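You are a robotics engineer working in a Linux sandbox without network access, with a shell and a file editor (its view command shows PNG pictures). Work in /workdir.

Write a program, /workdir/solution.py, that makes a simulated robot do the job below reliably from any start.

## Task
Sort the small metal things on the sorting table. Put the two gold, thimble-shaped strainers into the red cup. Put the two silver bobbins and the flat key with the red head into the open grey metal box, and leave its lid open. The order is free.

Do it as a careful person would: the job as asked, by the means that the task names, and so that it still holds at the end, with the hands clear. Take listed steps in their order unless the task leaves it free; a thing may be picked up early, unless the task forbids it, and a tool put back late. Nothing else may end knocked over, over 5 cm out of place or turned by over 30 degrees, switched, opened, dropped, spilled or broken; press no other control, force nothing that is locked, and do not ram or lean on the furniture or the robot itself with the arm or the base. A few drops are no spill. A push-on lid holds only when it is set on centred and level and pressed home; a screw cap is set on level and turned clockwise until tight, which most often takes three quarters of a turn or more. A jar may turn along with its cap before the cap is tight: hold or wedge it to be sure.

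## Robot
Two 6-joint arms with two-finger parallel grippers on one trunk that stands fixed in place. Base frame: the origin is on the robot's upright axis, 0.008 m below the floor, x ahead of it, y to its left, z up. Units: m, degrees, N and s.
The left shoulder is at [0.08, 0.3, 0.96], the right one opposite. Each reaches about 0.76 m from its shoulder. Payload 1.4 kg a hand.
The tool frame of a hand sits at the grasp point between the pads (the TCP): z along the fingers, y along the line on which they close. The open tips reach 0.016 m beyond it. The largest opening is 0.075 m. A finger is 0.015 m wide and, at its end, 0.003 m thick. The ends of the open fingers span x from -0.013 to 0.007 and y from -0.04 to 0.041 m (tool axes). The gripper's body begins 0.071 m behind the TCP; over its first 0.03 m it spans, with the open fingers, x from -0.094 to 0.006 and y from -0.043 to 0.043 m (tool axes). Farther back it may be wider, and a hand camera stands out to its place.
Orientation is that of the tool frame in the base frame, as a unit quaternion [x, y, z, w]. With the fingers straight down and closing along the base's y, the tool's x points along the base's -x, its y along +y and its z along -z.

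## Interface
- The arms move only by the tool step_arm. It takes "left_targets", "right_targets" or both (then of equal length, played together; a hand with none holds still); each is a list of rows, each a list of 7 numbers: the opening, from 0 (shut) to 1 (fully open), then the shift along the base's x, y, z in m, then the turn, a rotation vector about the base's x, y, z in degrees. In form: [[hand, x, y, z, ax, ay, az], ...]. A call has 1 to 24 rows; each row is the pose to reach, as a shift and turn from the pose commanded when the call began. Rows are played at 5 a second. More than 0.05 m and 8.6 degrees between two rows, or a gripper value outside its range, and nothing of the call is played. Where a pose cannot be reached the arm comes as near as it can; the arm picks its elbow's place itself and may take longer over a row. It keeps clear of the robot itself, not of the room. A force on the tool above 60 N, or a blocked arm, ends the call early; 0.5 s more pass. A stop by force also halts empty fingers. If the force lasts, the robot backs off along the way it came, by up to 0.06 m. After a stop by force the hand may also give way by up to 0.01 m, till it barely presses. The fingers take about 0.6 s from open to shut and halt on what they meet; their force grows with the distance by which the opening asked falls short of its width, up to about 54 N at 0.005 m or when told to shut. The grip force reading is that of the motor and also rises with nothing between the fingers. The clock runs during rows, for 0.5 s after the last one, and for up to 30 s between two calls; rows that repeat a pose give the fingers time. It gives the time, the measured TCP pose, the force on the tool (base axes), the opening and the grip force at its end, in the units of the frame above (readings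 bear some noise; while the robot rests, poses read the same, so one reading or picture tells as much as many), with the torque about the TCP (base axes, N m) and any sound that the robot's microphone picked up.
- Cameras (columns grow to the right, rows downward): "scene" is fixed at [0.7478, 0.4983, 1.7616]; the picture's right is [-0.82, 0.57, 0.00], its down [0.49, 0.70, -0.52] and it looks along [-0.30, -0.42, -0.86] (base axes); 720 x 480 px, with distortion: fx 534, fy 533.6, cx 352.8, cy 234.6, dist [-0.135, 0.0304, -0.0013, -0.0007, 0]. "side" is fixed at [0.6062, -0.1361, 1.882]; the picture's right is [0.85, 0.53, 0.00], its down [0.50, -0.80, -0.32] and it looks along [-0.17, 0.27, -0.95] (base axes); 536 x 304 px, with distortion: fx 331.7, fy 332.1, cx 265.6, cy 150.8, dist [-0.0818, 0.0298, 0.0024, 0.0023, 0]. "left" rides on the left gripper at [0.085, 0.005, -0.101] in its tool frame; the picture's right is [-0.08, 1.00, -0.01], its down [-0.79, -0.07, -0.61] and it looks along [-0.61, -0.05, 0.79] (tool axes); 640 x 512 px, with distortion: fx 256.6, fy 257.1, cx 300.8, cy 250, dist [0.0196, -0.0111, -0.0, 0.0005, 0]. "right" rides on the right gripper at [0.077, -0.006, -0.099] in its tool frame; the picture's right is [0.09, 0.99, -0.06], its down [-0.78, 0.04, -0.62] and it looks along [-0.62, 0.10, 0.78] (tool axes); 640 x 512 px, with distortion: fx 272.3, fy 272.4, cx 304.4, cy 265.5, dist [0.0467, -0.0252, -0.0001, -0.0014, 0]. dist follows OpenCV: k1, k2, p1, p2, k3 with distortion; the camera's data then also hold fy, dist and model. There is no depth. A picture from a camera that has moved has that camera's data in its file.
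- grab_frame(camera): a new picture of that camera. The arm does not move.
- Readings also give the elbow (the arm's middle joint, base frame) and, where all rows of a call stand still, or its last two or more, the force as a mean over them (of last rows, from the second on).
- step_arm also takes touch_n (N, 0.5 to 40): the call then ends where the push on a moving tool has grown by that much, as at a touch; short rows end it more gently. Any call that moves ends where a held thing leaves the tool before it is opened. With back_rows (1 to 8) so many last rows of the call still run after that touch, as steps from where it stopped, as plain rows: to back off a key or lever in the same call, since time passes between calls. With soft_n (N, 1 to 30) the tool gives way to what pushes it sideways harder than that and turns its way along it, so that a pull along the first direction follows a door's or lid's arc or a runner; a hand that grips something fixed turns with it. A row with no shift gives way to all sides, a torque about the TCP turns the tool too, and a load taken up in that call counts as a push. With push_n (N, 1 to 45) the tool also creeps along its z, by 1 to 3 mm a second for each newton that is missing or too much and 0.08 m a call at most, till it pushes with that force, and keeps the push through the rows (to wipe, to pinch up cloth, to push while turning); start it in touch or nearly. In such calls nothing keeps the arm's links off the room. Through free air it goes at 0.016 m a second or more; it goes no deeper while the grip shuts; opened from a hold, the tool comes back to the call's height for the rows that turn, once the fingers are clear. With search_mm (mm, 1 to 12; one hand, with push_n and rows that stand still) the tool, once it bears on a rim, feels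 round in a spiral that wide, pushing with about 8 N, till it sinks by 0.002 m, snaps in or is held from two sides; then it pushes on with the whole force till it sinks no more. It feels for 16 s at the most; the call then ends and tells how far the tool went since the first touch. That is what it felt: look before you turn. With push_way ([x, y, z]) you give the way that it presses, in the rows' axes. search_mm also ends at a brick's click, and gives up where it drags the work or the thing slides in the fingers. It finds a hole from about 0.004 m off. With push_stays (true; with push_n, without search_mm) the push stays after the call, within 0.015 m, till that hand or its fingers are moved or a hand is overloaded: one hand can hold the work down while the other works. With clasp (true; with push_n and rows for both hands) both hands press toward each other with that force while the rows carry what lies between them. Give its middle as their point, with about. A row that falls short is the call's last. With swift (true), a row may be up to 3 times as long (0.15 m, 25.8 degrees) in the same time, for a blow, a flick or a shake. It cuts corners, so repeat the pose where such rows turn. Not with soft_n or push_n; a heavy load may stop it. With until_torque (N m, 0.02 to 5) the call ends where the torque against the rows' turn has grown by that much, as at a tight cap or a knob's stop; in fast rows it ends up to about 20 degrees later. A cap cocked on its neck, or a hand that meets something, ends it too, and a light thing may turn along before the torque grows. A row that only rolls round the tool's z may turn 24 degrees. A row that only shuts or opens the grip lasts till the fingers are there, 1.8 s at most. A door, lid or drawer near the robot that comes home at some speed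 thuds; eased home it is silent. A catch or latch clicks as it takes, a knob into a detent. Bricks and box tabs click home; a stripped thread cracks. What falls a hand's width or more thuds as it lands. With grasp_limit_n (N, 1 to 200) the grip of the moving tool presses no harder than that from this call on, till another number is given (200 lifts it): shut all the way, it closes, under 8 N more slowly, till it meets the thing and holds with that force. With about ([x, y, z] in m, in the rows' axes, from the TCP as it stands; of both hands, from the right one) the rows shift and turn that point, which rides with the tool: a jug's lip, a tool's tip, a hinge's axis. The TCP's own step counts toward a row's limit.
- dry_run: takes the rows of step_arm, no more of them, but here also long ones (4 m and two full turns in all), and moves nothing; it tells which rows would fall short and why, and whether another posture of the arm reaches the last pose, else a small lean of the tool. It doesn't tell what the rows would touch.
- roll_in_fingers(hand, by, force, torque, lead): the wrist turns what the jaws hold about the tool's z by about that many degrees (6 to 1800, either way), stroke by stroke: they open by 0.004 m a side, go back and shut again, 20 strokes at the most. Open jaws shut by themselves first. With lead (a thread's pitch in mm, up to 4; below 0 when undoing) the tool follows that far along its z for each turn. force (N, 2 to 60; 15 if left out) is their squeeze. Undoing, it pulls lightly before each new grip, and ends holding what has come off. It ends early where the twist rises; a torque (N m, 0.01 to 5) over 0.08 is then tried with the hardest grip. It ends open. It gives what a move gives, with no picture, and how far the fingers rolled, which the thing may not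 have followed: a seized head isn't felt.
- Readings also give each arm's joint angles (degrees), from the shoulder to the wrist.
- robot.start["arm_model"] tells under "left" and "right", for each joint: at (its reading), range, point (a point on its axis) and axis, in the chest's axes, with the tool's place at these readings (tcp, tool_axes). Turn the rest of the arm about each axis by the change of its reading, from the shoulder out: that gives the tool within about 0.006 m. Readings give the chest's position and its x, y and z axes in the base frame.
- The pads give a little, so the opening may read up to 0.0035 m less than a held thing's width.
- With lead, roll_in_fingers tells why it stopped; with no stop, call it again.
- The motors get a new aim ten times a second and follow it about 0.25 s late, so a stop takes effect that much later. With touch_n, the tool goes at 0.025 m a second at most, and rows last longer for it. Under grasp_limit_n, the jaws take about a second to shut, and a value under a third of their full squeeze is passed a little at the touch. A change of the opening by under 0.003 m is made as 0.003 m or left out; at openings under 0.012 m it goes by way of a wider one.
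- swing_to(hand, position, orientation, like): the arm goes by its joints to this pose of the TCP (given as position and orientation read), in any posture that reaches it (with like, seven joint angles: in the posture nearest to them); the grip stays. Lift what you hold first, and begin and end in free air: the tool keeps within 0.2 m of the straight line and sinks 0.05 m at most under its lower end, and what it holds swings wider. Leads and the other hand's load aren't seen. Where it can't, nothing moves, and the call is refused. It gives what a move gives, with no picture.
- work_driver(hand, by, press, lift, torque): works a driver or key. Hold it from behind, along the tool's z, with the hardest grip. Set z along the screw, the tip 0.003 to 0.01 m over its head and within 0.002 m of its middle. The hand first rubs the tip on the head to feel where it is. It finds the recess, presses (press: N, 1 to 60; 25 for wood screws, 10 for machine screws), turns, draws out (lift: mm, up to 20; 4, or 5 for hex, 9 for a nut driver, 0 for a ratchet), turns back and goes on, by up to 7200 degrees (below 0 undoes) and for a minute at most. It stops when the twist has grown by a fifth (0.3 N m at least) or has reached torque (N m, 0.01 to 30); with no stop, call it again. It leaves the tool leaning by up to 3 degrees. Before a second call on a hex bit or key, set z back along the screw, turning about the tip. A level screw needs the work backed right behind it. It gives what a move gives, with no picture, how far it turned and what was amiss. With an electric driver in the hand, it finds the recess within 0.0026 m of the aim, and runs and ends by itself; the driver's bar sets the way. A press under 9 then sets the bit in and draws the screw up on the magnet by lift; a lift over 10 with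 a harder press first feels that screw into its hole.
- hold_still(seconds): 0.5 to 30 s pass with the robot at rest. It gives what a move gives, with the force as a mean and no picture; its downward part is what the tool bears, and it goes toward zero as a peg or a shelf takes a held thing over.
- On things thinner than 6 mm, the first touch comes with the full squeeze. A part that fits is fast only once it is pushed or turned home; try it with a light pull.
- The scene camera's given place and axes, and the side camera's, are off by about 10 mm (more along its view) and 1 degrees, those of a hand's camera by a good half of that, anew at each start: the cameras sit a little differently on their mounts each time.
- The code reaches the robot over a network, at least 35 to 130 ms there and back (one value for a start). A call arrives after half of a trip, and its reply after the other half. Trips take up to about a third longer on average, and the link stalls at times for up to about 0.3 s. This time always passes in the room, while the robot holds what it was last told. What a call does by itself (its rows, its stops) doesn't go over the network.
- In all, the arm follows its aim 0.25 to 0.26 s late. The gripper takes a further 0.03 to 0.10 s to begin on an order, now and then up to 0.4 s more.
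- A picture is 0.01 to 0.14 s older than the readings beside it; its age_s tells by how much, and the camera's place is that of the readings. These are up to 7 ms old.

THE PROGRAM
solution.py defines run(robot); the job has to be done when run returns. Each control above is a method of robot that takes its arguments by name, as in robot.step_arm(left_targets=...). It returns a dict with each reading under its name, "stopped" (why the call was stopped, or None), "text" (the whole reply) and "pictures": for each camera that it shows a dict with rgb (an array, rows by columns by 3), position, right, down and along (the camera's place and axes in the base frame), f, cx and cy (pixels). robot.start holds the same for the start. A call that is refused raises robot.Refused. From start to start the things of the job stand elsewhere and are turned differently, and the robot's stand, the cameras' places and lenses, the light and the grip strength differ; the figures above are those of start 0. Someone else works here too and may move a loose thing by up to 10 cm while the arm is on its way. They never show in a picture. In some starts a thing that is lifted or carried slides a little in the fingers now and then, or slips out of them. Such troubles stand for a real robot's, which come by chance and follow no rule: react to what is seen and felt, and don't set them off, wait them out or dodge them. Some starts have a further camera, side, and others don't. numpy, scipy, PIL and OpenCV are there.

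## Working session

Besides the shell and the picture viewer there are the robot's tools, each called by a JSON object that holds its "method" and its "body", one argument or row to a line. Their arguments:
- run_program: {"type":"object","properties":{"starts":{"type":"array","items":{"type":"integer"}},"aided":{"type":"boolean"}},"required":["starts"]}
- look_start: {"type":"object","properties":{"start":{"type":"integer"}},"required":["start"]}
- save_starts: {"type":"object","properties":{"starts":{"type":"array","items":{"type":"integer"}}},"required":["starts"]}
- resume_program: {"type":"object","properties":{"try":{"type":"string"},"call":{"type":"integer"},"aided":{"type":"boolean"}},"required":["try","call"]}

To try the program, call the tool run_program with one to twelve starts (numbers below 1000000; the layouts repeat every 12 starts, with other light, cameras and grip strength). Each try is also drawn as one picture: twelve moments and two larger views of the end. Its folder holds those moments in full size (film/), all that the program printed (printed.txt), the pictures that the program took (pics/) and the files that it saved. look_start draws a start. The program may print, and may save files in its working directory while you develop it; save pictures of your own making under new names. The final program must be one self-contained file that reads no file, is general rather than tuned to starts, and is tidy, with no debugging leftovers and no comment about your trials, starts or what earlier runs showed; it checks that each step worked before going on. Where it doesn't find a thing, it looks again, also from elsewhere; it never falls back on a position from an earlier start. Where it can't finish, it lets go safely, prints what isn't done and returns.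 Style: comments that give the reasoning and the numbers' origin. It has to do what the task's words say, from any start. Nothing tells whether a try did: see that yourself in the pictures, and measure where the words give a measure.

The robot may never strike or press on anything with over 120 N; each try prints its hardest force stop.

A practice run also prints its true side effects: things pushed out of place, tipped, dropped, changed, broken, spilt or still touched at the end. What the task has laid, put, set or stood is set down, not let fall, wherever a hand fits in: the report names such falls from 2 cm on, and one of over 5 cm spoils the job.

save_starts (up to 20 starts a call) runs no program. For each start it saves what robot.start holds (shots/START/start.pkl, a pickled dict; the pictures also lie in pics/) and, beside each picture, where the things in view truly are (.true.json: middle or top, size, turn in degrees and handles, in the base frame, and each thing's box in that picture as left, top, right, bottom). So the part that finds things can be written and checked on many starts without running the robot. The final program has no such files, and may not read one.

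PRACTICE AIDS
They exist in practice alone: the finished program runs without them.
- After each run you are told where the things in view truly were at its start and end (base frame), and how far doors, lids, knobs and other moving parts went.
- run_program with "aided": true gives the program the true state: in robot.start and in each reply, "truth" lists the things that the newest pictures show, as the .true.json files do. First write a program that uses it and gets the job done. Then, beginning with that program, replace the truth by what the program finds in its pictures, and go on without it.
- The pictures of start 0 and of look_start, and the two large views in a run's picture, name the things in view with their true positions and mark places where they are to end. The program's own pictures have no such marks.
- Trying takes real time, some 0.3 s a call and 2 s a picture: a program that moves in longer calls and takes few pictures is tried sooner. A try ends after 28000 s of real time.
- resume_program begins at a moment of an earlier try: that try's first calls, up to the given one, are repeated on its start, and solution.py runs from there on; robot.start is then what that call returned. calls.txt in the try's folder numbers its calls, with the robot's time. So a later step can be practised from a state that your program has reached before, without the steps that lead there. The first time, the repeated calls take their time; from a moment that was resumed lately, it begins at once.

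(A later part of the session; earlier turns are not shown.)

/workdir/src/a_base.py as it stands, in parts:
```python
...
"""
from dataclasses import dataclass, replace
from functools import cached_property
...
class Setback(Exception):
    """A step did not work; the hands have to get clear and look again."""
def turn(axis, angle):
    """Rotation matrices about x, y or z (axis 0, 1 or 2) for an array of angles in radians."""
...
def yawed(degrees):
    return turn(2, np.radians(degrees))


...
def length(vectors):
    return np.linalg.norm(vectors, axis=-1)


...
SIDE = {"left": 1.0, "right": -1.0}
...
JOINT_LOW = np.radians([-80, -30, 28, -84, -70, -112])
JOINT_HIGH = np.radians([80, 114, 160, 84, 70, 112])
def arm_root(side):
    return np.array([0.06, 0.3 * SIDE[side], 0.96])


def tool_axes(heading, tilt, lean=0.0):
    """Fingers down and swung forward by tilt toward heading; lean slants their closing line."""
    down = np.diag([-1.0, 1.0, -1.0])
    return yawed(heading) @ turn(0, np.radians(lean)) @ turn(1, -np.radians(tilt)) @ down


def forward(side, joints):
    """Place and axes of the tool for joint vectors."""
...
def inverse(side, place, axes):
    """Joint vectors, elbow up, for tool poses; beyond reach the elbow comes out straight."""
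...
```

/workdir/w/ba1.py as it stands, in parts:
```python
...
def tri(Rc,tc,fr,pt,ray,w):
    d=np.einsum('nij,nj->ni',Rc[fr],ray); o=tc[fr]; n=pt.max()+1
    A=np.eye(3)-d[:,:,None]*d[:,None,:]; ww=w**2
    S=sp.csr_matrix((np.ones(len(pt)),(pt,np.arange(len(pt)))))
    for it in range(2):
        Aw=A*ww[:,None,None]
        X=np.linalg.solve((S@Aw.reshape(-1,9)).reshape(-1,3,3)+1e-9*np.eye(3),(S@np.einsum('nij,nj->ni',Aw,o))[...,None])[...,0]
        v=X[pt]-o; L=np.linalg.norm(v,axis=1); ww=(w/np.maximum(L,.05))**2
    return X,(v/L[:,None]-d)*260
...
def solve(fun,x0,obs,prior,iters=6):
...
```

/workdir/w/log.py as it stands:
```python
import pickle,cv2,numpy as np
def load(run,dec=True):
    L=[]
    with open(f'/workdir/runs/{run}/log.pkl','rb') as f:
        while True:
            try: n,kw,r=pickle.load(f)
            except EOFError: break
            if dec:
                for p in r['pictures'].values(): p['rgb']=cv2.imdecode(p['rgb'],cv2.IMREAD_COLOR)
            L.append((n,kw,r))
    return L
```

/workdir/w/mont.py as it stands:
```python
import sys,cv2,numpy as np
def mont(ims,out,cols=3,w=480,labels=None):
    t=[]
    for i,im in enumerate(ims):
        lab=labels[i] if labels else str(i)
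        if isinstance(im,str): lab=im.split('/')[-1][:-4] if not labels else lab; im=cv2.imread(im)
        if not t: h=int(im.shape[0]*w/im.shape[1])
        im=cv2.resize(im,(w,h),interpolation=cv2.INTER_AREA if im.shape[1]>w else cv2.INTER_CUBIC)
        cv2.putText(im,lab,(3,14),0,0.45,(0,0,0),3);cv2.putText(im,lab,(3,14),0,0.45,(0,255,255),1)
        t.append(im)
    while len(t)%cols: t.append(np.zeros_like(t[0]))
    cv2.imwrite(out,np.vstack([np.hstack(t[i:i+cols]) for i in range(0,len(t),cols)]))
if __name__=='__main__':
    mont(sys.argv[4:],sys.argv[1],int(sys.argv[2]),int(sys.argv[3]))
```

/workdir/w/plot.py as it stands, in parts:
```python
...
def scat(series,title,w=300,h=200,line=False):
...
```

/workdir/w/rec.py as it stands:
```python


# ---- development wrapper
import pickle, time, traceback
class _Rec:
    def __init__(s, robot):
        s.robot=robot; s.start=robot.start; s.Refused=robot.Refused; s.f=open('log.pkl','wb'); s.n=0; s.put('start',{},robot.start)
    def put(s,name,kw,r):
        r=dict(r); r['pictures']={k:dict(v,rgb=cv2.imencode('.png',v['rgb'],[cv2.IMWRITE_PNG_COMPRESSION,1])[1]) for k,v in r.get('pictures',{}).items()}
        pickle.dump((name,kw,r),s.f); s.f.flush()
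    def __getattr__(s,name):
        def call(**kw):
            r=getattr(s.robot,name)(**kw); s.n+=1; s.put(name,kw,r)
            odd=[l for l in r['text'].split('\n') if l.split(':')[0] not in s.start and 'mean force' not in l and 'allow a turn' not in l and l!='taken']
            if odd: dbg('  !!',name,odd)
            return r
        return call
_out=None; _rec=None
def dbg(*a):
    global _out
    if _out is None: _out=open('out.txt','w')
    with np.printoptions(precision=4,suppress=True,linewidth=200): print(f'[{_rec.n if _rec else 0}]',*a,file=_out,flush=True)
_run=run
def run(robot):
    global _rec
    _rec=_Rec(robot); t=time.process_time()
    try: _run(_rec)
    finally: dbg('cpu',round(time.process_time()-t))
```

View /workdir/w/m.png

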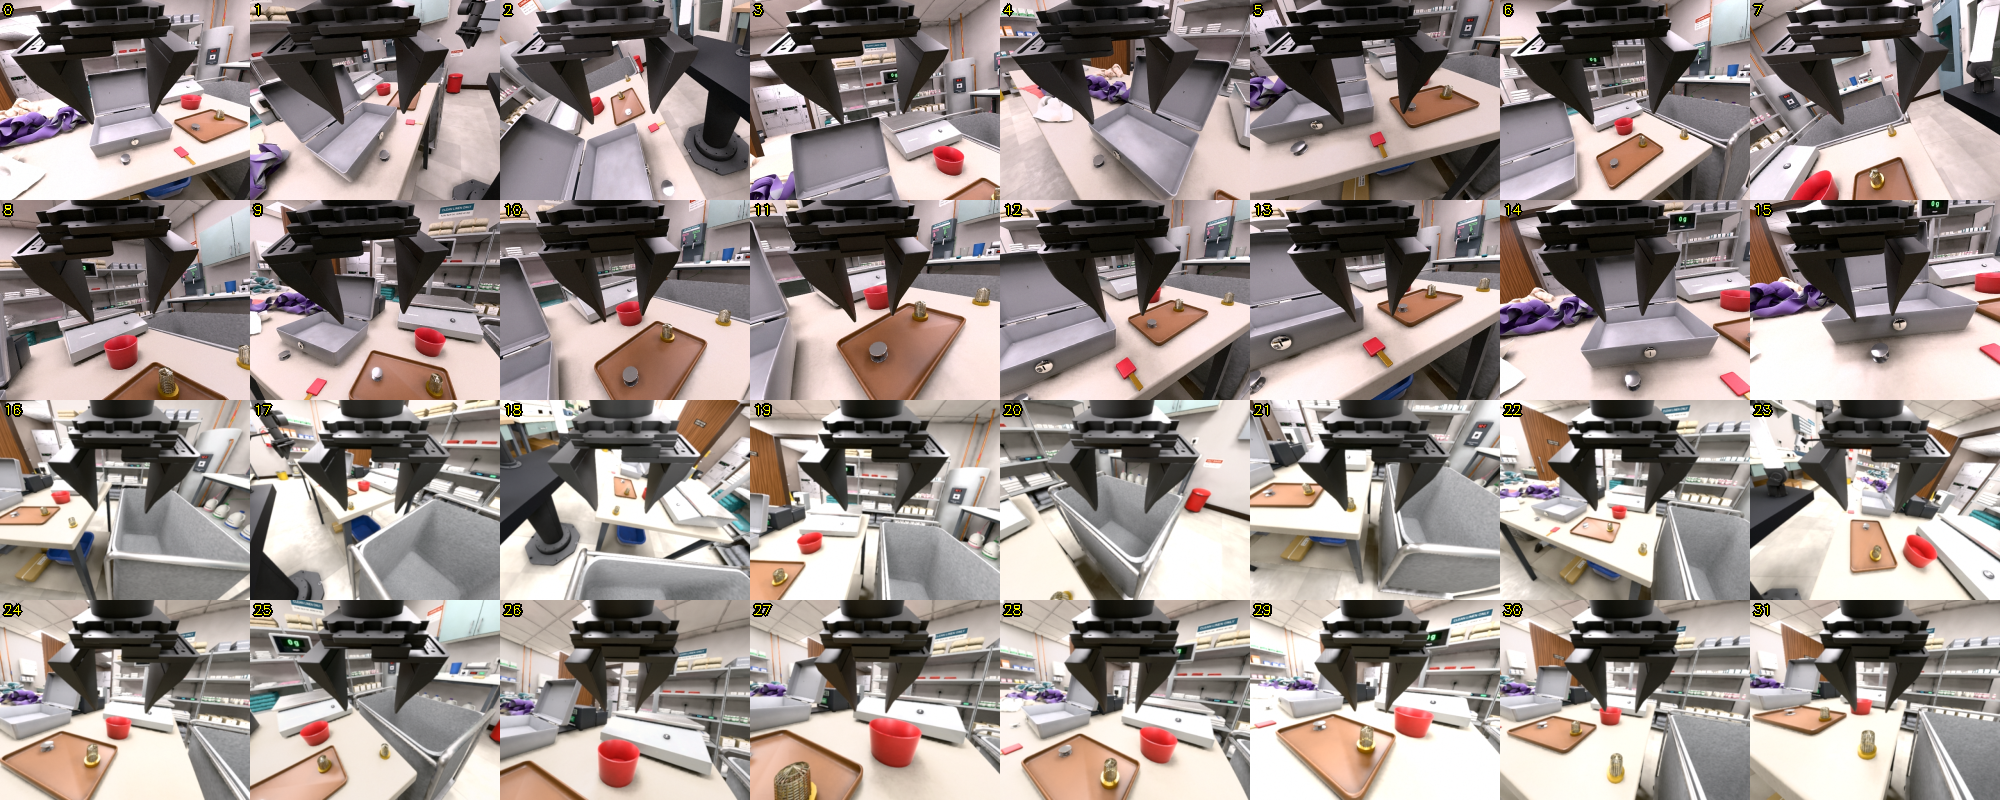

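```bash
cd /workdir/w && cat plot.py && cat > lag.py <<'EOF'
import sys; sys.path.insert(0,'../src')
from a_base import *
from log import load
from plot import scat
from mont import mont
np.set_printoptions(suppress=True,precision=2,linewidth=170)
A=[]
for s in range(24,36):
    L=load(f'005_start{s}',False)
    for h in SIDE:
        pose=lambda r:(np.array(r[h+'_position']),Rotation.from_quat(r[h+'_orientation']).as_matrix())
        p,R=pose(L[0][2]); D=[]; qp=inverse(h,p,R)
        for n,kw,r in L[1:]:
            if n!='step_arm' or h+'_targets' not in kw: continue
            rows=np.array(kw[h+'_targets']); P=p+rows[:,1:4]; RR=Rotation.from_rotvec(rows[:,4:],degrees=True).as_matrix()@R
            qc=inverse(h,P,RR); p,R=P[-1],RR[-1]; q=inverse(h,*pose(r))
            p1,R1=forward(h,q); p2,R2=forward(h,q+np.eye(6)*1e-5)
            J=np.c_[(p2-p1),Rotation.from_matrix(R2@R1.T).as_rotvec()]/1e-5
            tau=J@np.r_[r[h+'_ft_force'],r[h+'_torque']]
            D.append([np.degrees(qc[-1]-q),np.degrees(qc[-1]-qc[-4]),tau,np.degrees(q)]); qp=q
        D=np.array(D); A.append(D)
        print(s,h,np.median(D[:,0]*np.sign(D[:,1]),0),D[:,0].std(0),D[:,0].mean(0))
ims=[]
for k in(0,1,5):
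  for j in range(6): ims.append(scat(A[k][:,1,j],A[k][:,0,j],f'lag vs last dq j{j+1}'))
for j in range(6): ims.append(scat(A[1][:,2,j],A[1][:,0,j],f'lag vs tau j{j+1}'))
mont(ims,'m.png',6,300,[' ']*24)
EOF
python lag.py
```

```text
import numpy as np,cv2
COL=[(255,0,0),(0,0,255),(0,160,0),(200,0,200),(0,150,200),(0,0,0)]
def scat(series,title,w=300,h=200,line=False):
    im=np.full((h,w,3),255,np.uint8); X=np.concatenate([s[0] for s in series]);Y=np.concatenate([s[1] for s in series])
    f=lambda x,y:(int(10+(x-X.min())/(np.ptp(X)+1e-9)*(w-20)),int(h-10-(y-Y.min())/(np.ptp(Y)+1e-9)*(h-35)))
    cv2.line(im,f(X.min(),0),f(X.max(),0),(200,)*3);cv2.line(im,f(0,Y.min()),f(0,Y.max()),(200,)*3)
    for k,(x,y) in enumerate(series):
        for a,b in zip(x,y): cv2.circle(im,f(a,b),2,COL[k%6],-1)
        if line: cv2.polylines(im,[np.array([f(a,b) for a,b in zip(x,y)])],False,COL[k%6])
    cv2.putText(im,f'{title} x{X.min():.1f}..{X.max():.1f} y{Y.min():.2f}..{Y.max():.2f}',(3,12),0,.38,(0,0,0)); cv2.rectangle(im,(0,0),(w-1,h-1),(0,0,0))
    return im
24 left [0.13 0.48 0.5  0.37 0.26 0.28] [0.19 0.51 0.54 0.43 0.29 0.32] [-0.02  0.1  -0.16 -0.03 -0.06 -0.04]
24 right [0.22 0.6  0.55 0.36 0.33 0.18] [0.25 0.79 0.77 0.59 0.35 0.26] [-0.01 -0.01 -0.29  0.18  0.08 -0.06]
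25 left [0.23 0.43 0.41 0.35 0.34 0.34] [0.24 0.56 0.58 0.41 0.35 0.35] [ 0.08  0.01 -0.17  0.07 -0.18  0.15]
25 right [0.16 0.57 0.51 0.3  0.32 0.27] [0.18 0.64 0.67 0.51 0.36 0.28] [-0.    0.13 -0.31  0.2   0.03 -0.05]
26 left [0.1  0.43 0.37 0.41 0.2  0.24] [0.2  0.48 0.44 0.38 0.25 0.32] [-0.   -0.1  -0.2   0.2  -0.03  0.02]
26 right [0.18 0.45 0.44 0.27 0.24 0.29] [0.21 0.57 0.49 0.34 0.3  0.3 ] [ 0.01 -0.09 -0.17  0.1  -0.08 -0.01]
27 left [0.16 0.39 0.29 0.21 0.31 0.15] [0.22 0.64 0.69 0.53 0.35 0.21] [-0.01  0.16 -0.37  0.2  -0.06  0.05]
27 right [0.17 0.35 0.34 0.21 0.25 0.18] [0.19 0.46 0.71 0.39 0.31 0.27] [-0.07  0.09 -0.09  0.07  0.06 -0.01]
28 left [0.12 0.63 0.4  0.42 0.28 0.24] [0.21 1.05 1.26 0.75 0.28 0.3 ] [ 0.01 -0.11  0.04 -0.07 -0.14  0.02]
28 right [0.19 0.5  0.53 0.38 0.29 0.19] [0.25 0.78 0.94 0.71 0.3  0.27] [-0.15  0.11 -0.25  0.07  0.18 -0.11]
29 left [0.19 0.44 0.48 0.31 0.27 0.28] [0.29 0.75 0.95 0.65 0.27 0.31] [ 0.05  0.13 -0.55  0.26 -0.15  0.06]
29 right [0.2  0.43 0.38 0.46 0.23 0.28] [0.28 0.62 0.58 0.49 0.36 0.29] [ 0.01 -0.02  0.09 -0.14  0.03  0.  ]
30 left [0.21 0.62 0.53 0.24 0.35 0.35] [0.26 0.78 0.85 0.54 0.32 0.37] [ 0.1  -0.06 -0.15  0.01 -0.22  0.07]
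30 right [0.2  0.44 0.3  0.29 0.32 0.24] [0.24 0.64 0.73 0.44 0.32 0.26] [-0.09  0.04  0.06 -0.04  0.12 -0.13]
31 left [0.19 0.43 0.49 0.29 0.32 0.36] [0.17 0.56 0.58 0.42 0.32 0.37] [ 0.11  0.07 -0.15 -0.01 -0.21  0.15]
31 right [0.14 0.5  0.49 0.23 0.29 0.21] [0.17 0.79 0.75 0.51 0.3  0.33] [ 0.    0.1  -0.55  0.31  0.13 -0.13]
32 left [0.14 0.59 0.48 0.4  0.27 0.13] [0.21 0.58 0.61 0.42 0.29 0.28] [ 0.03  0.28 -0.44  0.25 -0.01 -0.03]
32 right [0.17 0.54 0.53 0.33 0.32 0.32] [0.2  0.71 0.59 0.44 0.3  0.37] [-0.08  0.05 -0.24  0.09  0.17 -0.16]
33 left [0.21 0.41 0.37 0.29 0.27 0.37] [0.26 0.63 0.79 0.5  0.34 0.39] [ 0.04  0.13 -0.21  0.12 -0.09  0.12]
33 right [0.18 0.34 0.46 0.38 0.21 0.19] [0.22 0.48 0.58 0.49 0.28 0.29] [-0.06  0.08 -0.11 -0.04  0.05  0.03]
34 left [0.14 0.6  0.34 0.35 0.15 0.29] [0.19 0.77 0.87 0.63 0.22 0.38] [ 0.07 -0.28  0.13 -0.07 -0.09  0.09]
34 right [0.18 0.45 0.27 0.18 0.2  0.21] [0.22 0.62 0.7  0.4  0.27 0.27] [ 0.03 -0.08 -0.   -0.03 -0.09 -0.03]
35 left [0.19 0.58 0.48 0.28 0.13 0.22] [0.21 0.72 0.62 0.48 0.3  0.31] [ 0.08 -0.06 -0.21  0.09 -0.01  0.03]
35 right [0.17 0.62 0.23 0.29 0.22 0.14] [0.26 0.71 0.89 0.57 0.27 0.27] [-0.08  0.03 -0.14  0.01  0.08 -0.02]Traceback (most recent call last):
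  File "/workdir/w/lag.py", line 25, in <module>
    for j in range(6): ims.append(scat(A[k][:,1,j],A[k][:,0,j],f'lag vs last dq j{j+1}'))
                                  ~~~~^^^^^^^^^^^^^^^^^^^^^^^^^^^^^^^^^^^^^^^^^^^^^^^^^^
  File "/workdir/w/plot.py", line 4, in scat
    im=np.full((h,w,3),255,np.uint8); X=np.concatenate([s[0] for s in series]);Y=np.concatenate([s[1] for s in series])
    a = empty(shape, dtype, order, device=device)
TypeError: 'str' object cannot be interpreted as an integer
```

```bash
cd /workdir/w && sed -i "s/scat(A\[k\]\[:,1,j\],A\[k\]\[:,0,j\],f'lag vs last dq j/scat([(A[k][:,1,j],A[k][:,0,j])],f'dq j/; s/scat(A\[1\]\[:,2,j\],A\[1\]\[:,0,j\],f'lag vs tau/scat([(A[8][:,2,j],A[8][:,0,j]),(A[1][:,2,j],A[1][:,0,j])],f'tau/; s/for k in(0,1,5)/for k in(0,1,8)/; s/^        print(s,h.*//" lag.py && python lag.py
```

```text
(no output)
```

View /workdir/w/m.png

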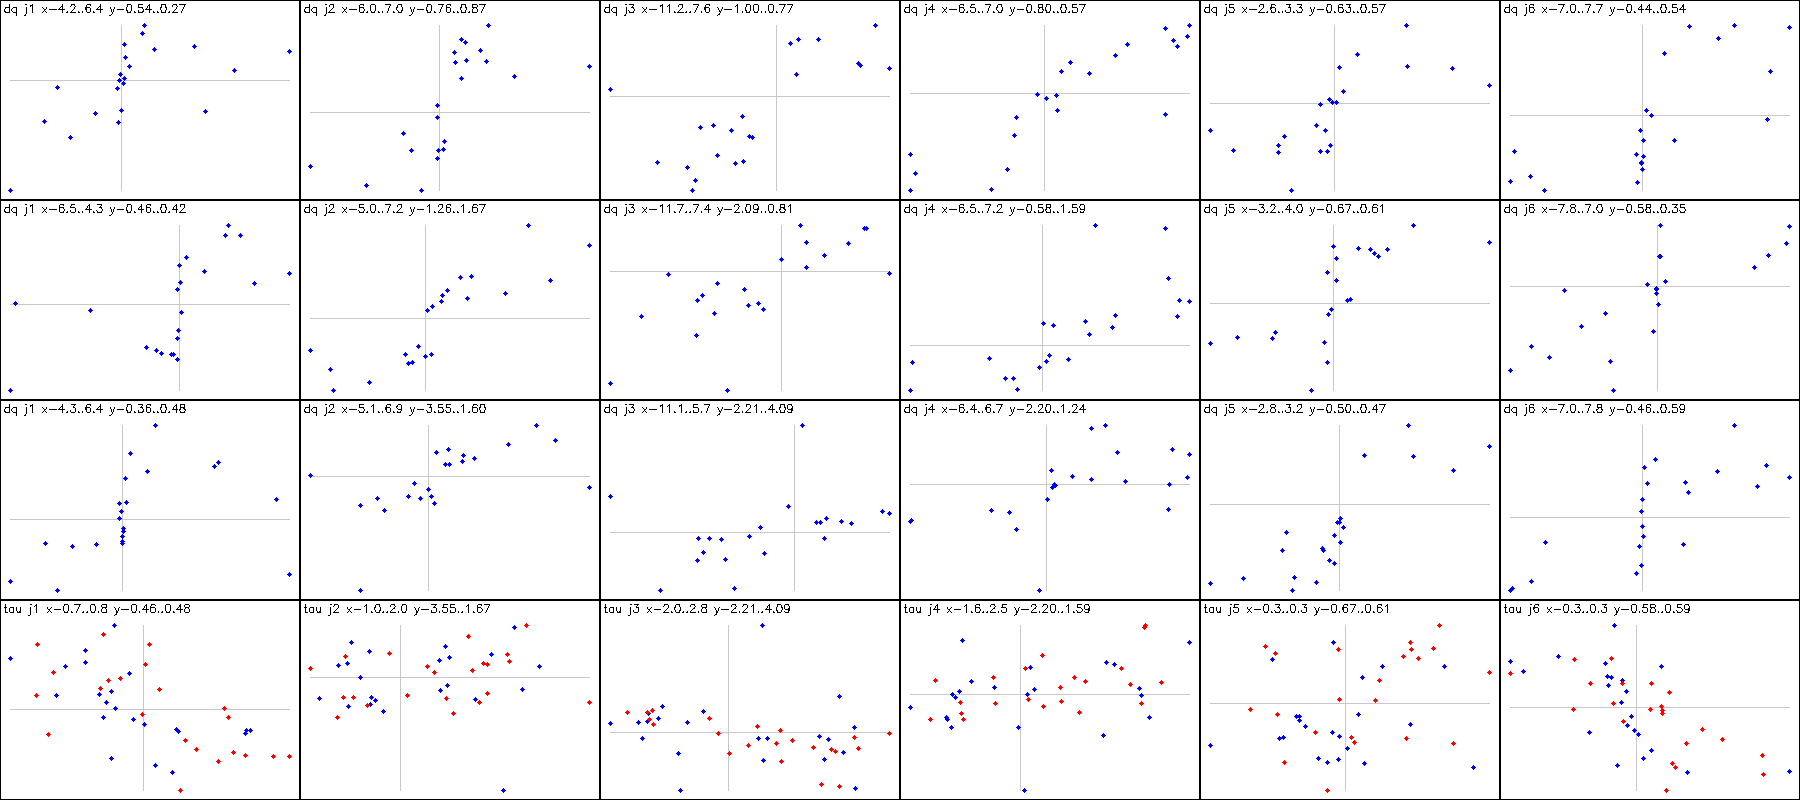

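```bash
cd /workdir && cat > src/b_arm.py <<'EOF'
def read_pose(reply, side):
    return (np.array(reply[f"{side}_position"]),
            Rotation.from_quat(reply[f"{side}_orientation"]).as_matrix())


def camera_axes(picture):
    return Rotation.from_matrix(
        np.column_stack([picture["right"], picture["down"], picture["along"]])).as_matrix()


class Arm:
    """Where an arm's tool and camera truly are for given joint readings."""

    def __init__(self, side, start):
        self.side = side
        place, axes = read_pose(start, side)
        self.mount_place = (start["pictures"][side]["position"] - place) @ axes
        self.mount_axes = axes.T @ camera_axes(start["pictures"][side])
        self.fingers_seen = np.zeros(3)  # where the camera sees the TCP, going by its own data
        self.set_errors(np.zeros(16))

    def set_errors(self, errors):
        """Six joint offsets, sag, a shift of the whole arm, and turn and shift of the camera."""
        self.offsets = errors[:6]
        self.sag = np.radians(0.7) + errors[6]  # the shoulder's give for each metre of reach
        # At the rest pose the TCP reads nearly right, in spite of the offsets.
        rest = np.array([0.4, 0.3 * SIDE[self.side], 0.885])
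        joints = inverse(self.side, rest, tool_axes(0, 0))
        self.shift = rest - forward(self.side, joints + self.joint_errors(rest))[0] + errors[7:10]
        twist = Rotation.from_rotvec(errors[10:13]).as_matrix()
        self.eye_place = twist @ (self.mount_place - self.fingers_seen) + errors[13:16]
        self.eye_axes = twist @ self.mount_axes

    def joint_errors(self, place):
        reach = length((place - arm_root(self.side))[..., :2])
        return self.offsets + self.sag * reach[..., None] * np.eye(6)[1]

    def true_pose(self, joints):
        errors = self.joint_errors(forward(self.side, joints + self.offsets)[0] + self.shift)
        place, axes = forward(self.side, joints + errors)
        return place + self.shift, axes

    def joints_for(self, place, axes):
        """Joint readings that give a true pose, and whether they are within range."""
        joints = inverse(self.side, place - self.shift, axes) - self.joint_errors(place)
        return joints, ((joints > JOINT_LOW) & (joints < JOINT_HIGH)).all(-1)

    def eye(self, place, axes):
        return place + axes @ self.eye_place, axes @ self.eye_axes

    def bearing(self, place):
        way = place - arm_root(self.side)
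        return np.degrees(np.arctan2(way[..., 1], way[..., 0]))

    def reaching(self, place, axes):
        """Joints for a pose, with the fingers swung outward as far as it takes to reach it."""
        outward = yawed(self.bearing(place))
        swung = outward @ turn(1, -np.radians(np.arange(0, 80, 0.5))) @ outward.T @ axes
        joints, possible = self.joints_for(place, swung)
        if not possible.any():
            raise Setback(f"{place.round(2)} is out of the {self.side} arm's reach")
        return joints[possible.argmax()]


EOF
cat > src/c_shapes.py <<'EOF'
# ----------------------------------------------------------------------------------- the things


def lathed(*profile):
    """Points of a round convex part, from pairs of radius and height in millimetres."""
    angles = np.arange(32) * np.pi / 16 + 0.01
    return np.concatenate([np.column_stack([r * np.cos(angles), r * np.sin(angles), np.full(32, z)])
                           for r, z in profile]) / 1000


def block(x0, x1, half_width, z0, z1, rounding=1):
    """Points of a block with rounded upright edges, from millimetres."""
    points = lathed((rounding, z0), (rounding, z1))
    points[:, 0] += np.where(points[:, 0] > 0, x1 - rounding, x0 + rounding) / 1000
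    points[:, 1] += np.sign(points[:, 1]) * (half_width - rounding) / 1000
    return points


def tipped(parts, degrees):
    """The same thing fallen over toward x, with its middle above the origin."""
    parts = [part @ turn(1, np.radians(degrees)).T for part in parts]
    low, high = np.vstack(parts).min(0), np.vstack(parts).max(0)
    return [part - [(low[0] + high[0]) / 2, 0, low[2]] for part in parts]


# Sections through a finger in the tool frame at its tip, its knee and its root, measured in the
# hand cameras' pictures; y counts from the pad.
FINGER = np.array([[[6, 0.3, 16], [6, 2.8, 16], [-6.1, 2.8, 16], [-6.1, 0.3, 16]],
                   [[6.4, 0.3, -11.5], [6.4, 7.5, -11.5], [-27.4, 7.5, -11.5], [-27.4, 0.3, -11.5]],
                   [[6.1, 2.3, -46], [6.1, 22, -46], [-69, 12, -46], [-69, 6, -46]]]) / 1000
WIDEST = 0.075


def finger_parts(gap):
    return [(FINGER[k:k + 2].reshape(-1, 3) + [0, gap / 2, 0]) * [1, side, 1]
            for side in (1, -1) for k in (0, 1)]


# Things as convex parts about the middle of their foot, at their usual size. The key's blade
# points along x, and so does the box from its lock to its hinge.
STRAINER = [lathed((16, 0), (16, 6)), lathed((12.5, 6), (10, 36), (1, 40))]
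BOBBIN = [lathed((12.5, 0), (12.5, 1)), lathed((4, 0), (4, 13)), lathed((12.5, 12), (12.5, 13))]
LID_AXES, HINGE = turn(1, np.radians(105)), np.array([0.082, 0, 0.053])
SHAPES = {
    "strainer": STRAINER,
    "fallen strainer": tipped(STRAINER, 101),
    "bobbin": BOBBIN,
    "fallen bobbin": tipped(BOBBIN, 90),
    "key": [block(-13, 13, 13, 0, 6, 2), block(12, 43, 4.5, 2, 4)],
    "cup": [lathed((37, 0), (44, 50))],
    "tray": [np.vstack([block(-63, 63, 98, 0, 1, 12), block(-65, 65, 100, 12, 14, 12)])],
    "box": [block(-80, 80, 120, 0, 52, 2), block(-162, -2, 120, 0, 15, 2) @ LID_AXES.T + HINGE],
    "open fingers": finger_parts(WIDEST),
}


@dataclass(frozen=True, eq=False)
class Thing:
    shape: str
    place: np.ndarray
    yaw: float = 0.0
    scale: float = 1.0
    match: float = 0.0  # how well its outline was seen in the pictures

    @property
    def kind(self):
        return self.shape.removeprefix("fallen ")

    def to_base(self, points):
        return self.place + self.scale * np.asarray(points) @ yawed(self.yaw).T

    def to_own(self, points):
        return (points - self.place) @ yawed(self.yaw) / self.scale

    def parts(self):
        return [self.to_base(part) for part in SHAPES[self.shape]]

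    def changed(self, by):
        """Shifted by x, y and z, turned and scaled."""
        return replace(self, place=self.place + by[:3], yaw=self.yaw + by[3],
                       scale=self.scale + by[4])


EOF
cat > src/d_views.py <<'EOF'
# --------------------------------------------------------------------------------- the pictures


def sample(image, pixels):
    return cv2.remap(image, np.asarray(pixels, np.float32), None, cv2.INTER_LINEAR,
                     borderMode=cv2.BORDER_REPLICATE)


class View:
    """A hand camera's picture with the pose that it was taken from."""

    def __init__(self, picture, arm, gap):
        self.rgb, self.arm, self.gap = picture["rgb"], arm, gap
        self.lens = np.array([[picture["f"], 0, picture["cx"]],
                              [0, picture["fy"], picture["cy"]], [0, 0, 1]])
        self.distortion = np.array(picture["dist"], float)
        axes = camera_axes(picture) @ arm.mount_axes.T
        self.joints = inverse(arm.side, picture["position"] - axes @ arm.mount_place, axes)
        self.update_pose()

    def update_pose(self, slack=0.0):
        self.tool = self.arm.true_pose(self.joints + slack)
        self.place, self.axes = self.arm.eye(*self.tool)

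    def project(self, points):
        """Pixels of points; those far out of view are put outside the picture."""
        local = (points - self.place) @ self.axes
        depth = np.maximum(local[..., 2], 1e-6)
        x, y = local[..., 0] / depth, local[..., 1] / depth
        k1, k2, p1, p2, _ = self.distortion
        square = x * x + y * y
        bulge = 1 + square * (k1 + k2 * square) + 2 * (p1 * y + p2 * x)
        pixels = np.stack([x * bulge + p2 * square, y * bulge + p1 * square], -1)
        pixels = pixels * self.lens.diagonal()[:2] + self.lens[:2, 2]
        pixels[square > 2.6] = -99  # beyond the corners, where the lens formula folds back
        return pixels

    def find_free(self):
        """Mask of the pixels that the hand itself does not cover."""
        mask = np.zeros(self.rgb.shape[:2], np.uint8)
        place, axes = self.tool
        body = self.project(place + np.array([[-0.094, 0, -0.04]]) @ axes.T)
        mask[1:int(body[0, 1]), 1:-1] = 1
        for part in finger_parts(self.gap):
            hull = cv2.convexHull(self.project(place + part @ axes.T).astype(np.int32))
            cv2.fillConvexPoly(mask, hull, 0)
        return cv2.erode(mask, np.ones((9, 9), np.uint8))

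    free = cached_property(find_free)

    def shows(self, pixels):
        rows, columns = self.free.shape
        return self.free[np.clip(pixels[..., 1], 0, rows - 1).astype(int),
                         np.clip(pixels[..., 0], 0, columns - 1).astype(int)] > 0

    @cached_property
    def lab(self):
        """The picture in Lab colours for each of the blurs in pixels that outlines are fitted at."""
        lab = cv2.cvtColor(self.rgb.astype(np.float32) / 255, cv2.COLOR_RGB2Lab)
        return {blur: cv2.GaussianBlur(lab, (0, 0), blur) for blur in (COARSE, FINE)}

    def outline(self, thing, scene=None):
        """Points on the visible outline of a thing, and its outward normals in the picture."""
        hulls = []
        for part in thing.parts():
            pixels = self.project(part)
            if (pixels == -99).any():
                return np.zeros((0, 3)), np.zeros((0, 2))
            order = cv2.convexHull(pixels.astype(np.float32), returnPoints=False)[:, 0]
            sides = np.roll(pixels[order], -1, 0) - pixels[order]
            normals = sides[:, ::-1] * [1, -1] / length(sides)[:, None]
            hulls.append((part[order], normals, (pixels[order] * normals).sum(1), length(sides)))
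        spacing = max(2.0, sum(hull[3].sum() for hull in hulls) / 150)
        found = []
        for corners, normals, _, lengths in hulls:
            starts = np.cumsum(lengths) - lengths
            along = np.arange(0, lengths.sum(), spacing)
            side = np.searchsorted(starts, along, "right") - 1
            share = ((along - starts[side]) / lengths[side])[:, None]
            points = corners[side] * (1 - share) + np.roll(corners, -1, 0)[side] * share
            pixels = self.project(points)
            seen = self.shows(pixels)
            for other, other_normals, limits, _ in hulls:
                if other is not corners:
                    seen &= (pixels @ other_normals.T - limits).max(1) > 0.5
            found.append(np.column_stack([points, normals[side]])[seen])
        found = np.vstack(found)
        if scene:
            found = found[~scene.hides(found[:, :3], self.place, thing.kind)]
        return found[:, :3], found[:, 3:]

    def edginess(self, pixels, normals, blur):
        """High where the colour changes across an outline and is calm just outside it."""
        def edge(at):
            step = normals * (0.3 + blur)
            change = sample(self.lab[blur], at + step) - sample(self.lab[blur], at - step)
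            change = np.sqrt(np.einsum("...i,...i", change, change))
            return change / (change + 12)  # levels off, so that a faint edge all round wins

        return edge(pixels) - 0.5 * edge(pixels + normals * (2 + 2 * blur))


COARSE, FINE = 3.0, 0.7


def fit(thing, views, spread, scene=None, rounds=7, tries=250):
    """Moves a thing's outline onto the edges in the pictures, by random search in ever
    narrower rounds. spread tells how far x, y, z, yaw and scale may be out."""
    chance = np.random.default_rng(0)
    spread = np.array(spread, float)
    for _ in range(rounds):
        shares = np.vstack([np.zeros(5), chance.uniform(-1, 1, (tries, 5))])
        nudged = [thing.changed(nudge) for nudge in np.diag(spread) / 100]
        total, weights = np.zeros(len(shares)), 0.0
        for view in views:
            points, normals = view.outline(thing, scene)
            if len(points) < 15:
                continue
            pixels, own = view.project(points), thing.to_own(points)
            slopes = np.array([view.project(other.to_base(own)) - pixels for other in nudged]) * 100
            blur = COARSE if length(slopes).mean(1).max() > 8 else FINE
            moved = pixels + np.tensordot(shares, slopes, 1)
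            total += view.edginess(moved, normals, blur).sum(1)
            weights += len(points)
        if not weights:
            return replace(thing, match=0.0)
        thing = replace(thing.changed(shares[total.argmax()] * spread), match=total.max() / weights)
        spread *= 0.6
    return thing


EOF
cat > src/e_calib.py <<'EOF'
# ---------------------------------------------------------------------------------- calibration

# How large an arm's errors tend to be, in the order of Arm.set_errors, and the play in its joints.
ERROR_SIZES = np.concatenate([np.radians([0.6, 0.4, 0.5, 3.5, 2, 3, 0.3]), [0.004] * 3,
                              np.radians([0.5] * 3), [0.0007] * 3])
PLAY = np.radians(0.15)
LOOSE_JOINTS = np.eye(6)[[0, 4, 5]]  # gravity holds the other three against one side of their play


def find_fingers(views):
    """Where a camera sees its own open fingers; in the mean picture only they stay sharp."""
    mean, arm = copy(views[0]), views[0].arm
    mean.rgb = np.mean([view.rgb for view in views], 0)
    mean.place, mean.axes = arm.mount_place, arm.mount_axes
    mean.free = np.zeros(mean.rgb.shape[:2], np.uint8)
    mean.free[1:int(mean.lens[1, 2]) + 65, 1:-1] = 1  # farther down the outline is not modelled
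    return fit(Thing("open fingers", np.zeros(3)), [mean], [0.015, 0.015, 0.02, 0, 0],
               rounds=10, tries=1500).place


def features(view):
    """Rays in camera axes, sizes and RootSIFT descriptors of a picture's features."""
    sift = cv2.SIFT_create(2500, contrastThreshold=0.015)
    spots, looks = sift.detectAndCompute(cv2.cvtColor(view.rgb, cv2.COLOR_RGB2GRAY), view.free)
    pixels = np.array([spot.pt for spot in spots]) - 0.25  # SIFT's shift from doubling the size
    flat = cv2.undistortPoints(pixels[:, None], view.lens, view.distortion)[:, 0]
    return (np.column_stack([flat, np.ones(len(flat))]), np.array([spot.size for spot in spots]),
            np.sqrt(looks / looks.sum(1, keepdims=True)))


def pair_features(one, other):
    """Indices of features that are clearly each other's best match and agree with one motion."""
    alike = one[2] @ other[2].T
    mine, theirs, back = np.arange(len(alike)), alike.argmax(1), alike.argmax(0)
    best = alike[mine, theirs]
    alike[mine, theirs] = 0
    clear = (1 - best < 0.75 ** 2 * (1 - alike.max(1))) & (back[theirs] == mine)
    pairs = np.column_stack([mine, theirs])[clear]
    if len(pairs) >= 15:
        _, agree = cv2.findEssentialMat(one[0][pairs[:, 0], :2], other[0][pairs[:, 1], :2],
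                                        np.eye(3), cv2.USAC_MAGSAC, 0.999, 0.004)
        if agree is not None and agree.sum() >= 15:
            return pairs[agree[:, 0] > 0]
    return pairs[:0]


def sightings(views):
    """View number, landmark number, ray and weight for each sighting of a landmark that at
    least three views show."""
    found = [features(view) for view in views]
    counts = [len(rays) for rays, _, _ in found]
    starts = np.cumsum([0] + counts)
    pairs = np.vstack([pair_features(found[i], found[j]) + starts[[i, j]]
                       for i in range(len(views)) for j in range(i)])
    links = sparse.coo_matrix((np.ones(len(pairs)), pairs.T), shape=(starts[-1],) * 2)
    landmark = connected_components(links, directed=False)[1]
    view = np.repeat(np.arange(len(views)), counts)
    times = np.bincount(landmark)
    in_views = np.bincount(np.unique(np.column_stack([landmark, view]), axis=0)[:, 0])
    keep = ((times >= 3) & (times == in_views))[landmark]
    rays, sizes = (np.concatenate([each[k] for each in found])[keep] for k in (0, 1))
    return (view[keep], np.unique(landmark[keep], return_inverse=True)[1],
            rays / length(rays)[:, None], 1 / np.hypot(1, sizes / 5))


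def ray_misses(origins, rays, landmark, weights):
    """By what angle each ray misses the point where its landmark's rays come closest."""
    gather = sparse.csr_matrix((np.ones(len(rays)), (landmark, np.arange(len(rays)))))
    across = np.eye(3) - rays[:, :, None] * rays[:, None, :]
    ranges = 1.0
    for _ in range(2):
        pull = across * ((weights / ranges) ** 2)[:, None, None]
        points = np.linalg.solve((gather @ pull.reshape(-1, 9)).reshape(-1, 3, 3) + 1e-9 * np.eye(3),
                                 (gather @ np.einsum("nij,nj->ni", pull, origins))[..., None])
        ways = points[landmark, :, 0] - origins
        ranges = np.maximum(length(ways), 0.05)
    return ways / length(ways)[:, None] - rays


def calibrate(arms, views):
    """Finds the arms' errors as those for which all pictures agree on the room's landmarks.
    Returns the middling miss in pixels."""
    for arm in arms:
        arm.fingers_seen = find_fingers([view for view in views if view.arm is arm])
        arm.set_errors(np.zeros(16))
    for view in views:
        view.update_pose()
    number, landmark, rays, sharpness = sightings(views)

    def misses(unknowns, weights):
        """Misses in pixels; the unknowns count in multiples of their usual size."""
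        errors, slack = np.split(unknowns, [16 * len(arms)])
        for arm, own in zip(arms, errors.reshape(-1, 16)):
            arm.set_errors(own * ERROR_SIZES)
        for view, own in zip(views, slack.reshape(-1, 3)):
            view.update_pose(PLAY * own @ LOOSE_JOINTS)
        origins = np.array([view.place for view in views])[number]
        turned = np.einsum("nij,nj->ni", np.array([view.axes for view in views])[number], rays)
        return ray_misses(origins, turned, landmark, weights) * views[0].lens[0, 0]

    def residuals(unknowns, weights):
        # A sharp feature is placed to about 0.4 pixels.
        return np.append(misses(unknowns, weights) * weights[:, None] / 0.4, unknowns)

    unknowns, weights = np.zeros(16 * len(arms) + 3 * len(views)), sharpness
    for tolerance in (8, 4, 2, 1, 0.7, 0.7, 0.7):  # Gauss-Newton, ever harder on false matches
        miss = length(misses(unknowns, weights))
        worst = ndimage.maximum(miss, landmark, np.arange(landmark.max() + 1))
        weights = sharpness / np.hypot(1, miss * sharpness / tolerance)
        weights[worst[landmark] > 15 * tolerance] *= 0.001
        now = residuals(unknowns, weights)
        slopes = np.array([residuals(unknowns + nudge, weights) - now
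                           for nudge in np.eye(len(unknowns)) / 1000]) * 1000
        unknowns -= np.linalg.solve(slopes @ slopes.T, slopes @ now)
    return np.median(length(misses(unknowns, weights)))


EOF
python - <<'EOF'
s=open('/workdir/src/a_base.py').read().rstrip('\n')+'\n\n\n'
s=s.replace('from dataclasses','from copy import copy\nfrom dataclasses')
open('/workdir/src/a_base.py','w').write(s)
EOF
cat > w/mk.sh <<'EOF'
#!/bin/sh
cd /workdir; cat src/*.py > w/sol.py; cat w/sol.py w/rec.py > solution.py
EOF
chmod +x w/mk.sh; w/mk.sh
cat > w/cal.py <<'EOF'
import sys,time,pickle
from sol import *
from log import load
np.set_printoptions(suppress=True,precision=1,linewidth=170)
for run in sys.argv[1:]:
    L=load(run); arms={h:Arm(h,L[0][2]) for h in SIDE}; V=[]; cnt={h:0 for h in SIDE}
    for k,(n,kw,r) in enumerate(L):
        if n=='step_arm': last=r
        if n=='grab_frame' and kw['camera'] in SIDE:
            h=kw['camera']; v=View(r['pictures'][h],arms[h],last[h+'_finger_gap']); v.truth=r.get('truth'); v.k=k; cnt[h]+=1; v.survey=cnt[h]<=10; V.append(v)
    t=time.time(); m=calibrate(list(arms.values()),[v for v in V if v.survey])
    for v in V:
        if not v.survey: v.update_pose()
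    for a in arms.values():
        print(run[-2:],a.side[0],round(m,2),round(time.time()-t),np.degrees(a.offsets),round(np.degrees(a.sag),2),a.shift*1000,a.fingers_seen*1000,Rotation.from_matrix(a.eye_axes@a.mount_axes.T).as_rotvec(degrees=True),(a.eye_place-a.eye_axes@a.mount_axes.T@(a.mount_place-a.fingers_seen))*1000,flush=True)
    pickle.dump((arms,V,L[0][2]['truth']),open(f'C_{run}.pkl','wb'))
EOF
cd w; rm D_003*; export OMP_NUM_THREADS=1 OPENBLAS_NUM_THREADS=1; (python cal.py 005_start{24..29} > o1 2>&1 & python cal.py 005_start{30..35} > o2 2>&1; wait); cat o1 o2
```

```text
24 l 0.35 6 [-0.1  0.3  0.  -1.7  0.5  0.7] 1.09 [-6.9  1.2  5.2] [ 6.3  2.6 -8. ] [ 0.3  0.3 -0.1] [ 0.1  0.4 -0.1]
24 r 0.35 6 [-0.   0.1 -0.1  1.2  0.9 -3.6] 1.25 [ 5.8 -1.9  1.3] [ 1.8 -3.2  1.4] [-0.2  0.  -0.2] [-0.1  0.3 -0.4]
25 l 0.1 6 [ 0.   0.3  0.2 -0.2 -0.6  2.7] 0.96 [-0.1 -0.5  3.8] [  1.7   3.4 -19.1] [ 0.3 -0.1  0.1] [-0.1 -0.1  0. ]
25 r 0.1 6 [-0.3  0.2  0.   3.2  2.3  2.8] 1.06 [15.  -7.3  0.3] [-2.2 -3.5 -5. ] [-0.1  0.6 -0. ] [-0.1  0.3 -0.2]
26 l 0.13 5 [ 0.   0.3  0.2  3.7  0.6 -1. ] 0.88 [17.8 -0.1  0.4] [ 7.5  5.3 -9.7] [-0.3 -0.1 -0.1] [-0.1  0.1 -0. ]
26 r 0.13 5 [ 0.1  0.  -0.1  1.6 -1.5 -0.8] 0.86 [5.9 3.6 0.2] [ 2.9  2.7 -2.8] [-0.   0.5 -0.1] [ 0.2  0.1 -0.1]
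27 l 0.52 7 [-0.3  0.3 -0.1  3.5 -1.  -1.8] 0.8 [16.5  7.  -0.9] [-4.   0.2  4.8] [-0.4 -0.8  0. ] [-0.2 -0.2  0.1]
27 r 0.52 7 [ 0.6  0.1 -0.5 -2.2 -2.8 -3.5] 1.13 [-12.8   5.6   2.9] [-4.2 -3.   3.4] [-0.3  0.7 -0.1] [-0.1 -0.1 -0.4]
28 l 0.29 6 [-0.7  0.6  0.3  4.1  2.2 -0.2] 1.08 [19.5 -2.7  2.8] [-5.7  2.7  0.2] [-0.1 -0.5  0. ] [ 0.1 -0.1 -0.3]
28 r 0.29 6 [ 0.5  0.2 -0.1  2.6 -1.  -0.7] 0.95 [11.6  0.8 -0.2] [-2.1 -3.2 -0.1] [-0.2 -0.4 -0.1] [-0.1  0.3 -0. ]
29 l 0.49 6 [-0.1  0.1  0.   2.3  1.  -2.1] 0.79 [11.1 -2.9  0.1] [ 5.8 -3.4 -7.2] [-0.1 -0.1 -0.1] [ 0.  -0.1 -0. ]
29 r 0.49 6 [ 0.2  0.2  0.   1.4 -0.8 -5.2] 0.98 [5.9 6.9 2. ] [-4.7 -7.3  0.6] [-0.2  0.7 -0.2] [ 0.1  0.2 -0.3]
30 l 0.63 7 [-0.4  0.5 -0.2  2.1  0.4 -0.5] 0.86 [8.7 3.  1.9] [ 8.6  2.4 -5. ] [ 0.1 -0.6  0.1] [-0.1 -0.2  0. ]
30 r 0.63 7 [ 0.4  0.3 -0.1 -1.8  0.   1. ] 0.89 [-7.3 -5.   4.3] [ 4.4  0.6 -1.3] [ 0.6 -0.5 -0.1] [-0.2  0.2 -0. ]
31 l 0.71 7 [-0.1  0.1  0.1  2.1  0.6 -0.7] 0.83 [9.8 0.3 0.9] [-4.8  0.   6.2] [-0.  -0.1 -0. ] [-0. -0. -0.]
31 r 0.71 7 [ 0.1 -0.   0.   3.7 -0.1  1.9] 0.79 [15.6 -2.7 -2.4] [-2.1 -5.9  7. ] [-0.1  0.1  0. ] [-0. -0.  0.]
32 l 0.16 6 [-0.5  0.1  0.3  1.8  0.6 -4.1] 0.78 [8.7 5.8 2.6] [-6.9  6.4  8.7] [-0.1  0.1 -0.2] [-0.2  0.2  0.1]
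32 r 0.16 6 [ 0.2 -0.3 -0.   1.  -0.5  0.9] 1.03 [ 5.3 -2.3 -1.7] [-5.2  1.   3.5] [-0.7  0.4 -0.1] [-0.1  0.4 -0.1]
33 l 0.14 6 [-0.2  0.2 -0.1 -2.6  0.4 -3.5] 0.88 [-10.6   3.5   4.3] [ 6.5  3.2 -5.7] [ 0.2 -0.6 -0. ] [-0.1 -0.1 -0. ]
33 r 0.14 6 [ 0.2 -0.  -0.5  2.2 -0.9 -0.5] 0.87 [ 6.8  0.7 -1.9] [ 4.  -0.  -0.5] [-0.1  0.  -0.1] [-0.2  0.1 -0.4]
34 l 0.34 7 [-0.2  0.3  0.   4.1 -0.3 -1.7] 1.06 [17.8  4.3  0. ] [ 5.5 -3.3 -1.7] [-0.7  0.2 -0.1] [ 0.3  0.  -0.4]
34 r 0.34 7 [ 0.2  0.3  0.1  1.9 -0.7  0.4] 0.74 [ 9.3 -0.4  1.5] [-0.7 -3.8 -2.2] [-0.   0.9 -0. ] [ 0.   0.1 -0.2]
35 l 0.18 7 [-0.7  0.4  0.1  0.   3.2  0.4] 1.08 [-1.  -4.9  4. ] [3.6 5.4 8.6] [-0.3  0.3 -0. ] [ 0.3  0.1 -0.5]
35 r 0.18 7 [ 0.1  0.1 -0.3 -0.4  1.4  2.1] 1.05 [-0.1 -7.2  1.9] [-7.7 -2.3  5.5] [-0.1  0.2  0.1] [ 0.1 -0.  -0.1]
```

```bash
cd /workdir/w; export OMP_NUM_THREADS=1 OPENBLAS_NUM_THREADS=1; cat > t1.py <<'EOF'
import sys,time,pickle
from sol import *
np.set_printoptions(suppress=True,precision=2,linewidth=170)
for s in(24,27,30,31,33):
    arms,V,T=pickle.load(open(f'C_005_start{s}.pkl','rb')); V=[v for v in V if v.survey]
    number, landmark, rays, sh = sightings(V)
    o=np.array([v.place for v in V])[number]; d=np.einsum("nij,nj->ni", np.array([v.axes for v in V])[number], rays)
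    e=length(ray_misses(o,d,landmark,sh))*260
    print(s,len(e),np.median(e).round(2),np.array([np.median(e[number==i]) for i in range(20)]),np.bincount(number), np.median(sh[number<10]).round(2),np.median(sh[number>=10]).round(2))
    both=(ndimage.minimum(number,landmark,np.arange(landmark.max()+1))<10)&(ndimage.maximum(number,landmark,np.arange(landmark.max()+1))>=10)
    print('  both',both.mean(),np.median(e[both[landmark]]),np.median(e[~both[landmark]]),(e>10).mean())
EOF
python t1.py
```

```text
24 754 0.38 [  0.57    nan 147.72   1.06    nan 163.26   0.18   0.22   0.29   0.41   0.25   0.24 183.12   0.3   63.65   0.25   0.3  510.97   0.63   0.44] [37  0 15 40  0 24 86 47 52 16 61 32 21 62 32 55 59 22 45 48] 0.87 0.83
  both 0.4262295081967213 0.14536131880166706 129.84694374093175 0.40450928381962864
27 393 1.7 [505.27 229.06    nan 377.96   0.19 515.01   0.28 494.57  11.57   0.14   0.25 186.52    nan   0.43   0.26   0.58   0.33 516.7   75.57   1.84] [13  8  0 15 10 16 37 12 22 15 44 18  0 22 18 29 51 13 30 20] 0.89 0.85
  both 0.46601941747572817 0.18317533349494206 218.22932551750816 0.4681933842239186
30 378 1.52 [512.3    0.13    nan 513.62   0.25 517.88   0.31  34.21 315.44   0.22   0.19   0.17 191.53  24.14  31.01   0.37  13.62 508.1  286.18   0.42] [14  1  0 14  2  5 39  4  8  4 46  4 13 35 43 26 29 14 22 55] 0.83 0.87
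  both 0.3431372549019608 0.19787248353220227 107.86826033184501 0.47354497354497355
31 167 1.01 [  0.45    nan    nan   0.65 161.67   1.88   0.45    nan   0.25   3.58   0.45  29.55 192.74   0.37    nan 255.32  24.85 508.47  12.98   0.14] [18  0  0 21  3  1 17  0 17 11  6  7  2 19  0  8 12  6  9 10] 0.83 0.82
  both 0.54 0.20111438134701307 167.44378804377982 0.4491017964071856
33 668 0.19 [  0.2     nan    nan   0.18   0.21   0.18   0.15   0.28   0.14   0.26   0.13   0.11 207.36   0.23   0.49   0.23   0.21 516.08 309.49   0.12] [ 27   0   0  26  10  21  51   6  35  28 100  12  12  61  36  67  71  11  33  61] 0.88 0.88
  both 0.40860215053763443 0.1492468202025343 0.2941142627160794 0.20059880239520958
numpy/_core/fromnumeric.py:3860: RuntimeWarning: Mean of empty slice.
  return _methods._mean(a, axis=axis, dtype=dtype,
numpy/_core/_methods.py:144: RuntimeWarning: invalid value encountered in scalar divide
  ret = ret.dtype.type(ret / rcount)
```

```bash
cd /workdir/w; cat > t2.py <<'EOF'
import sys,time,pickle
from sol import *
from mont import mont
ims=[]
for s in(24,31):
    arms,V,T=pickle.load(open(f'C_005_start{s}.pkl','rb'))
    for v in V[0],V[17],V[11]:
        im=np.uint8(255*(v.rgb[:,:,::-1]/255)**.7); cv2.drawContours(im,cv2.findContours(v.find_free(),cv2.RETR_LIST,cv2.CHAIN_APPROX_NONE)[0],-1,(0,255,0),1); ims.append(im)
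mont(ims,'m.png',3,560)
EOF
python t2.py
```

```text
(no output)
```

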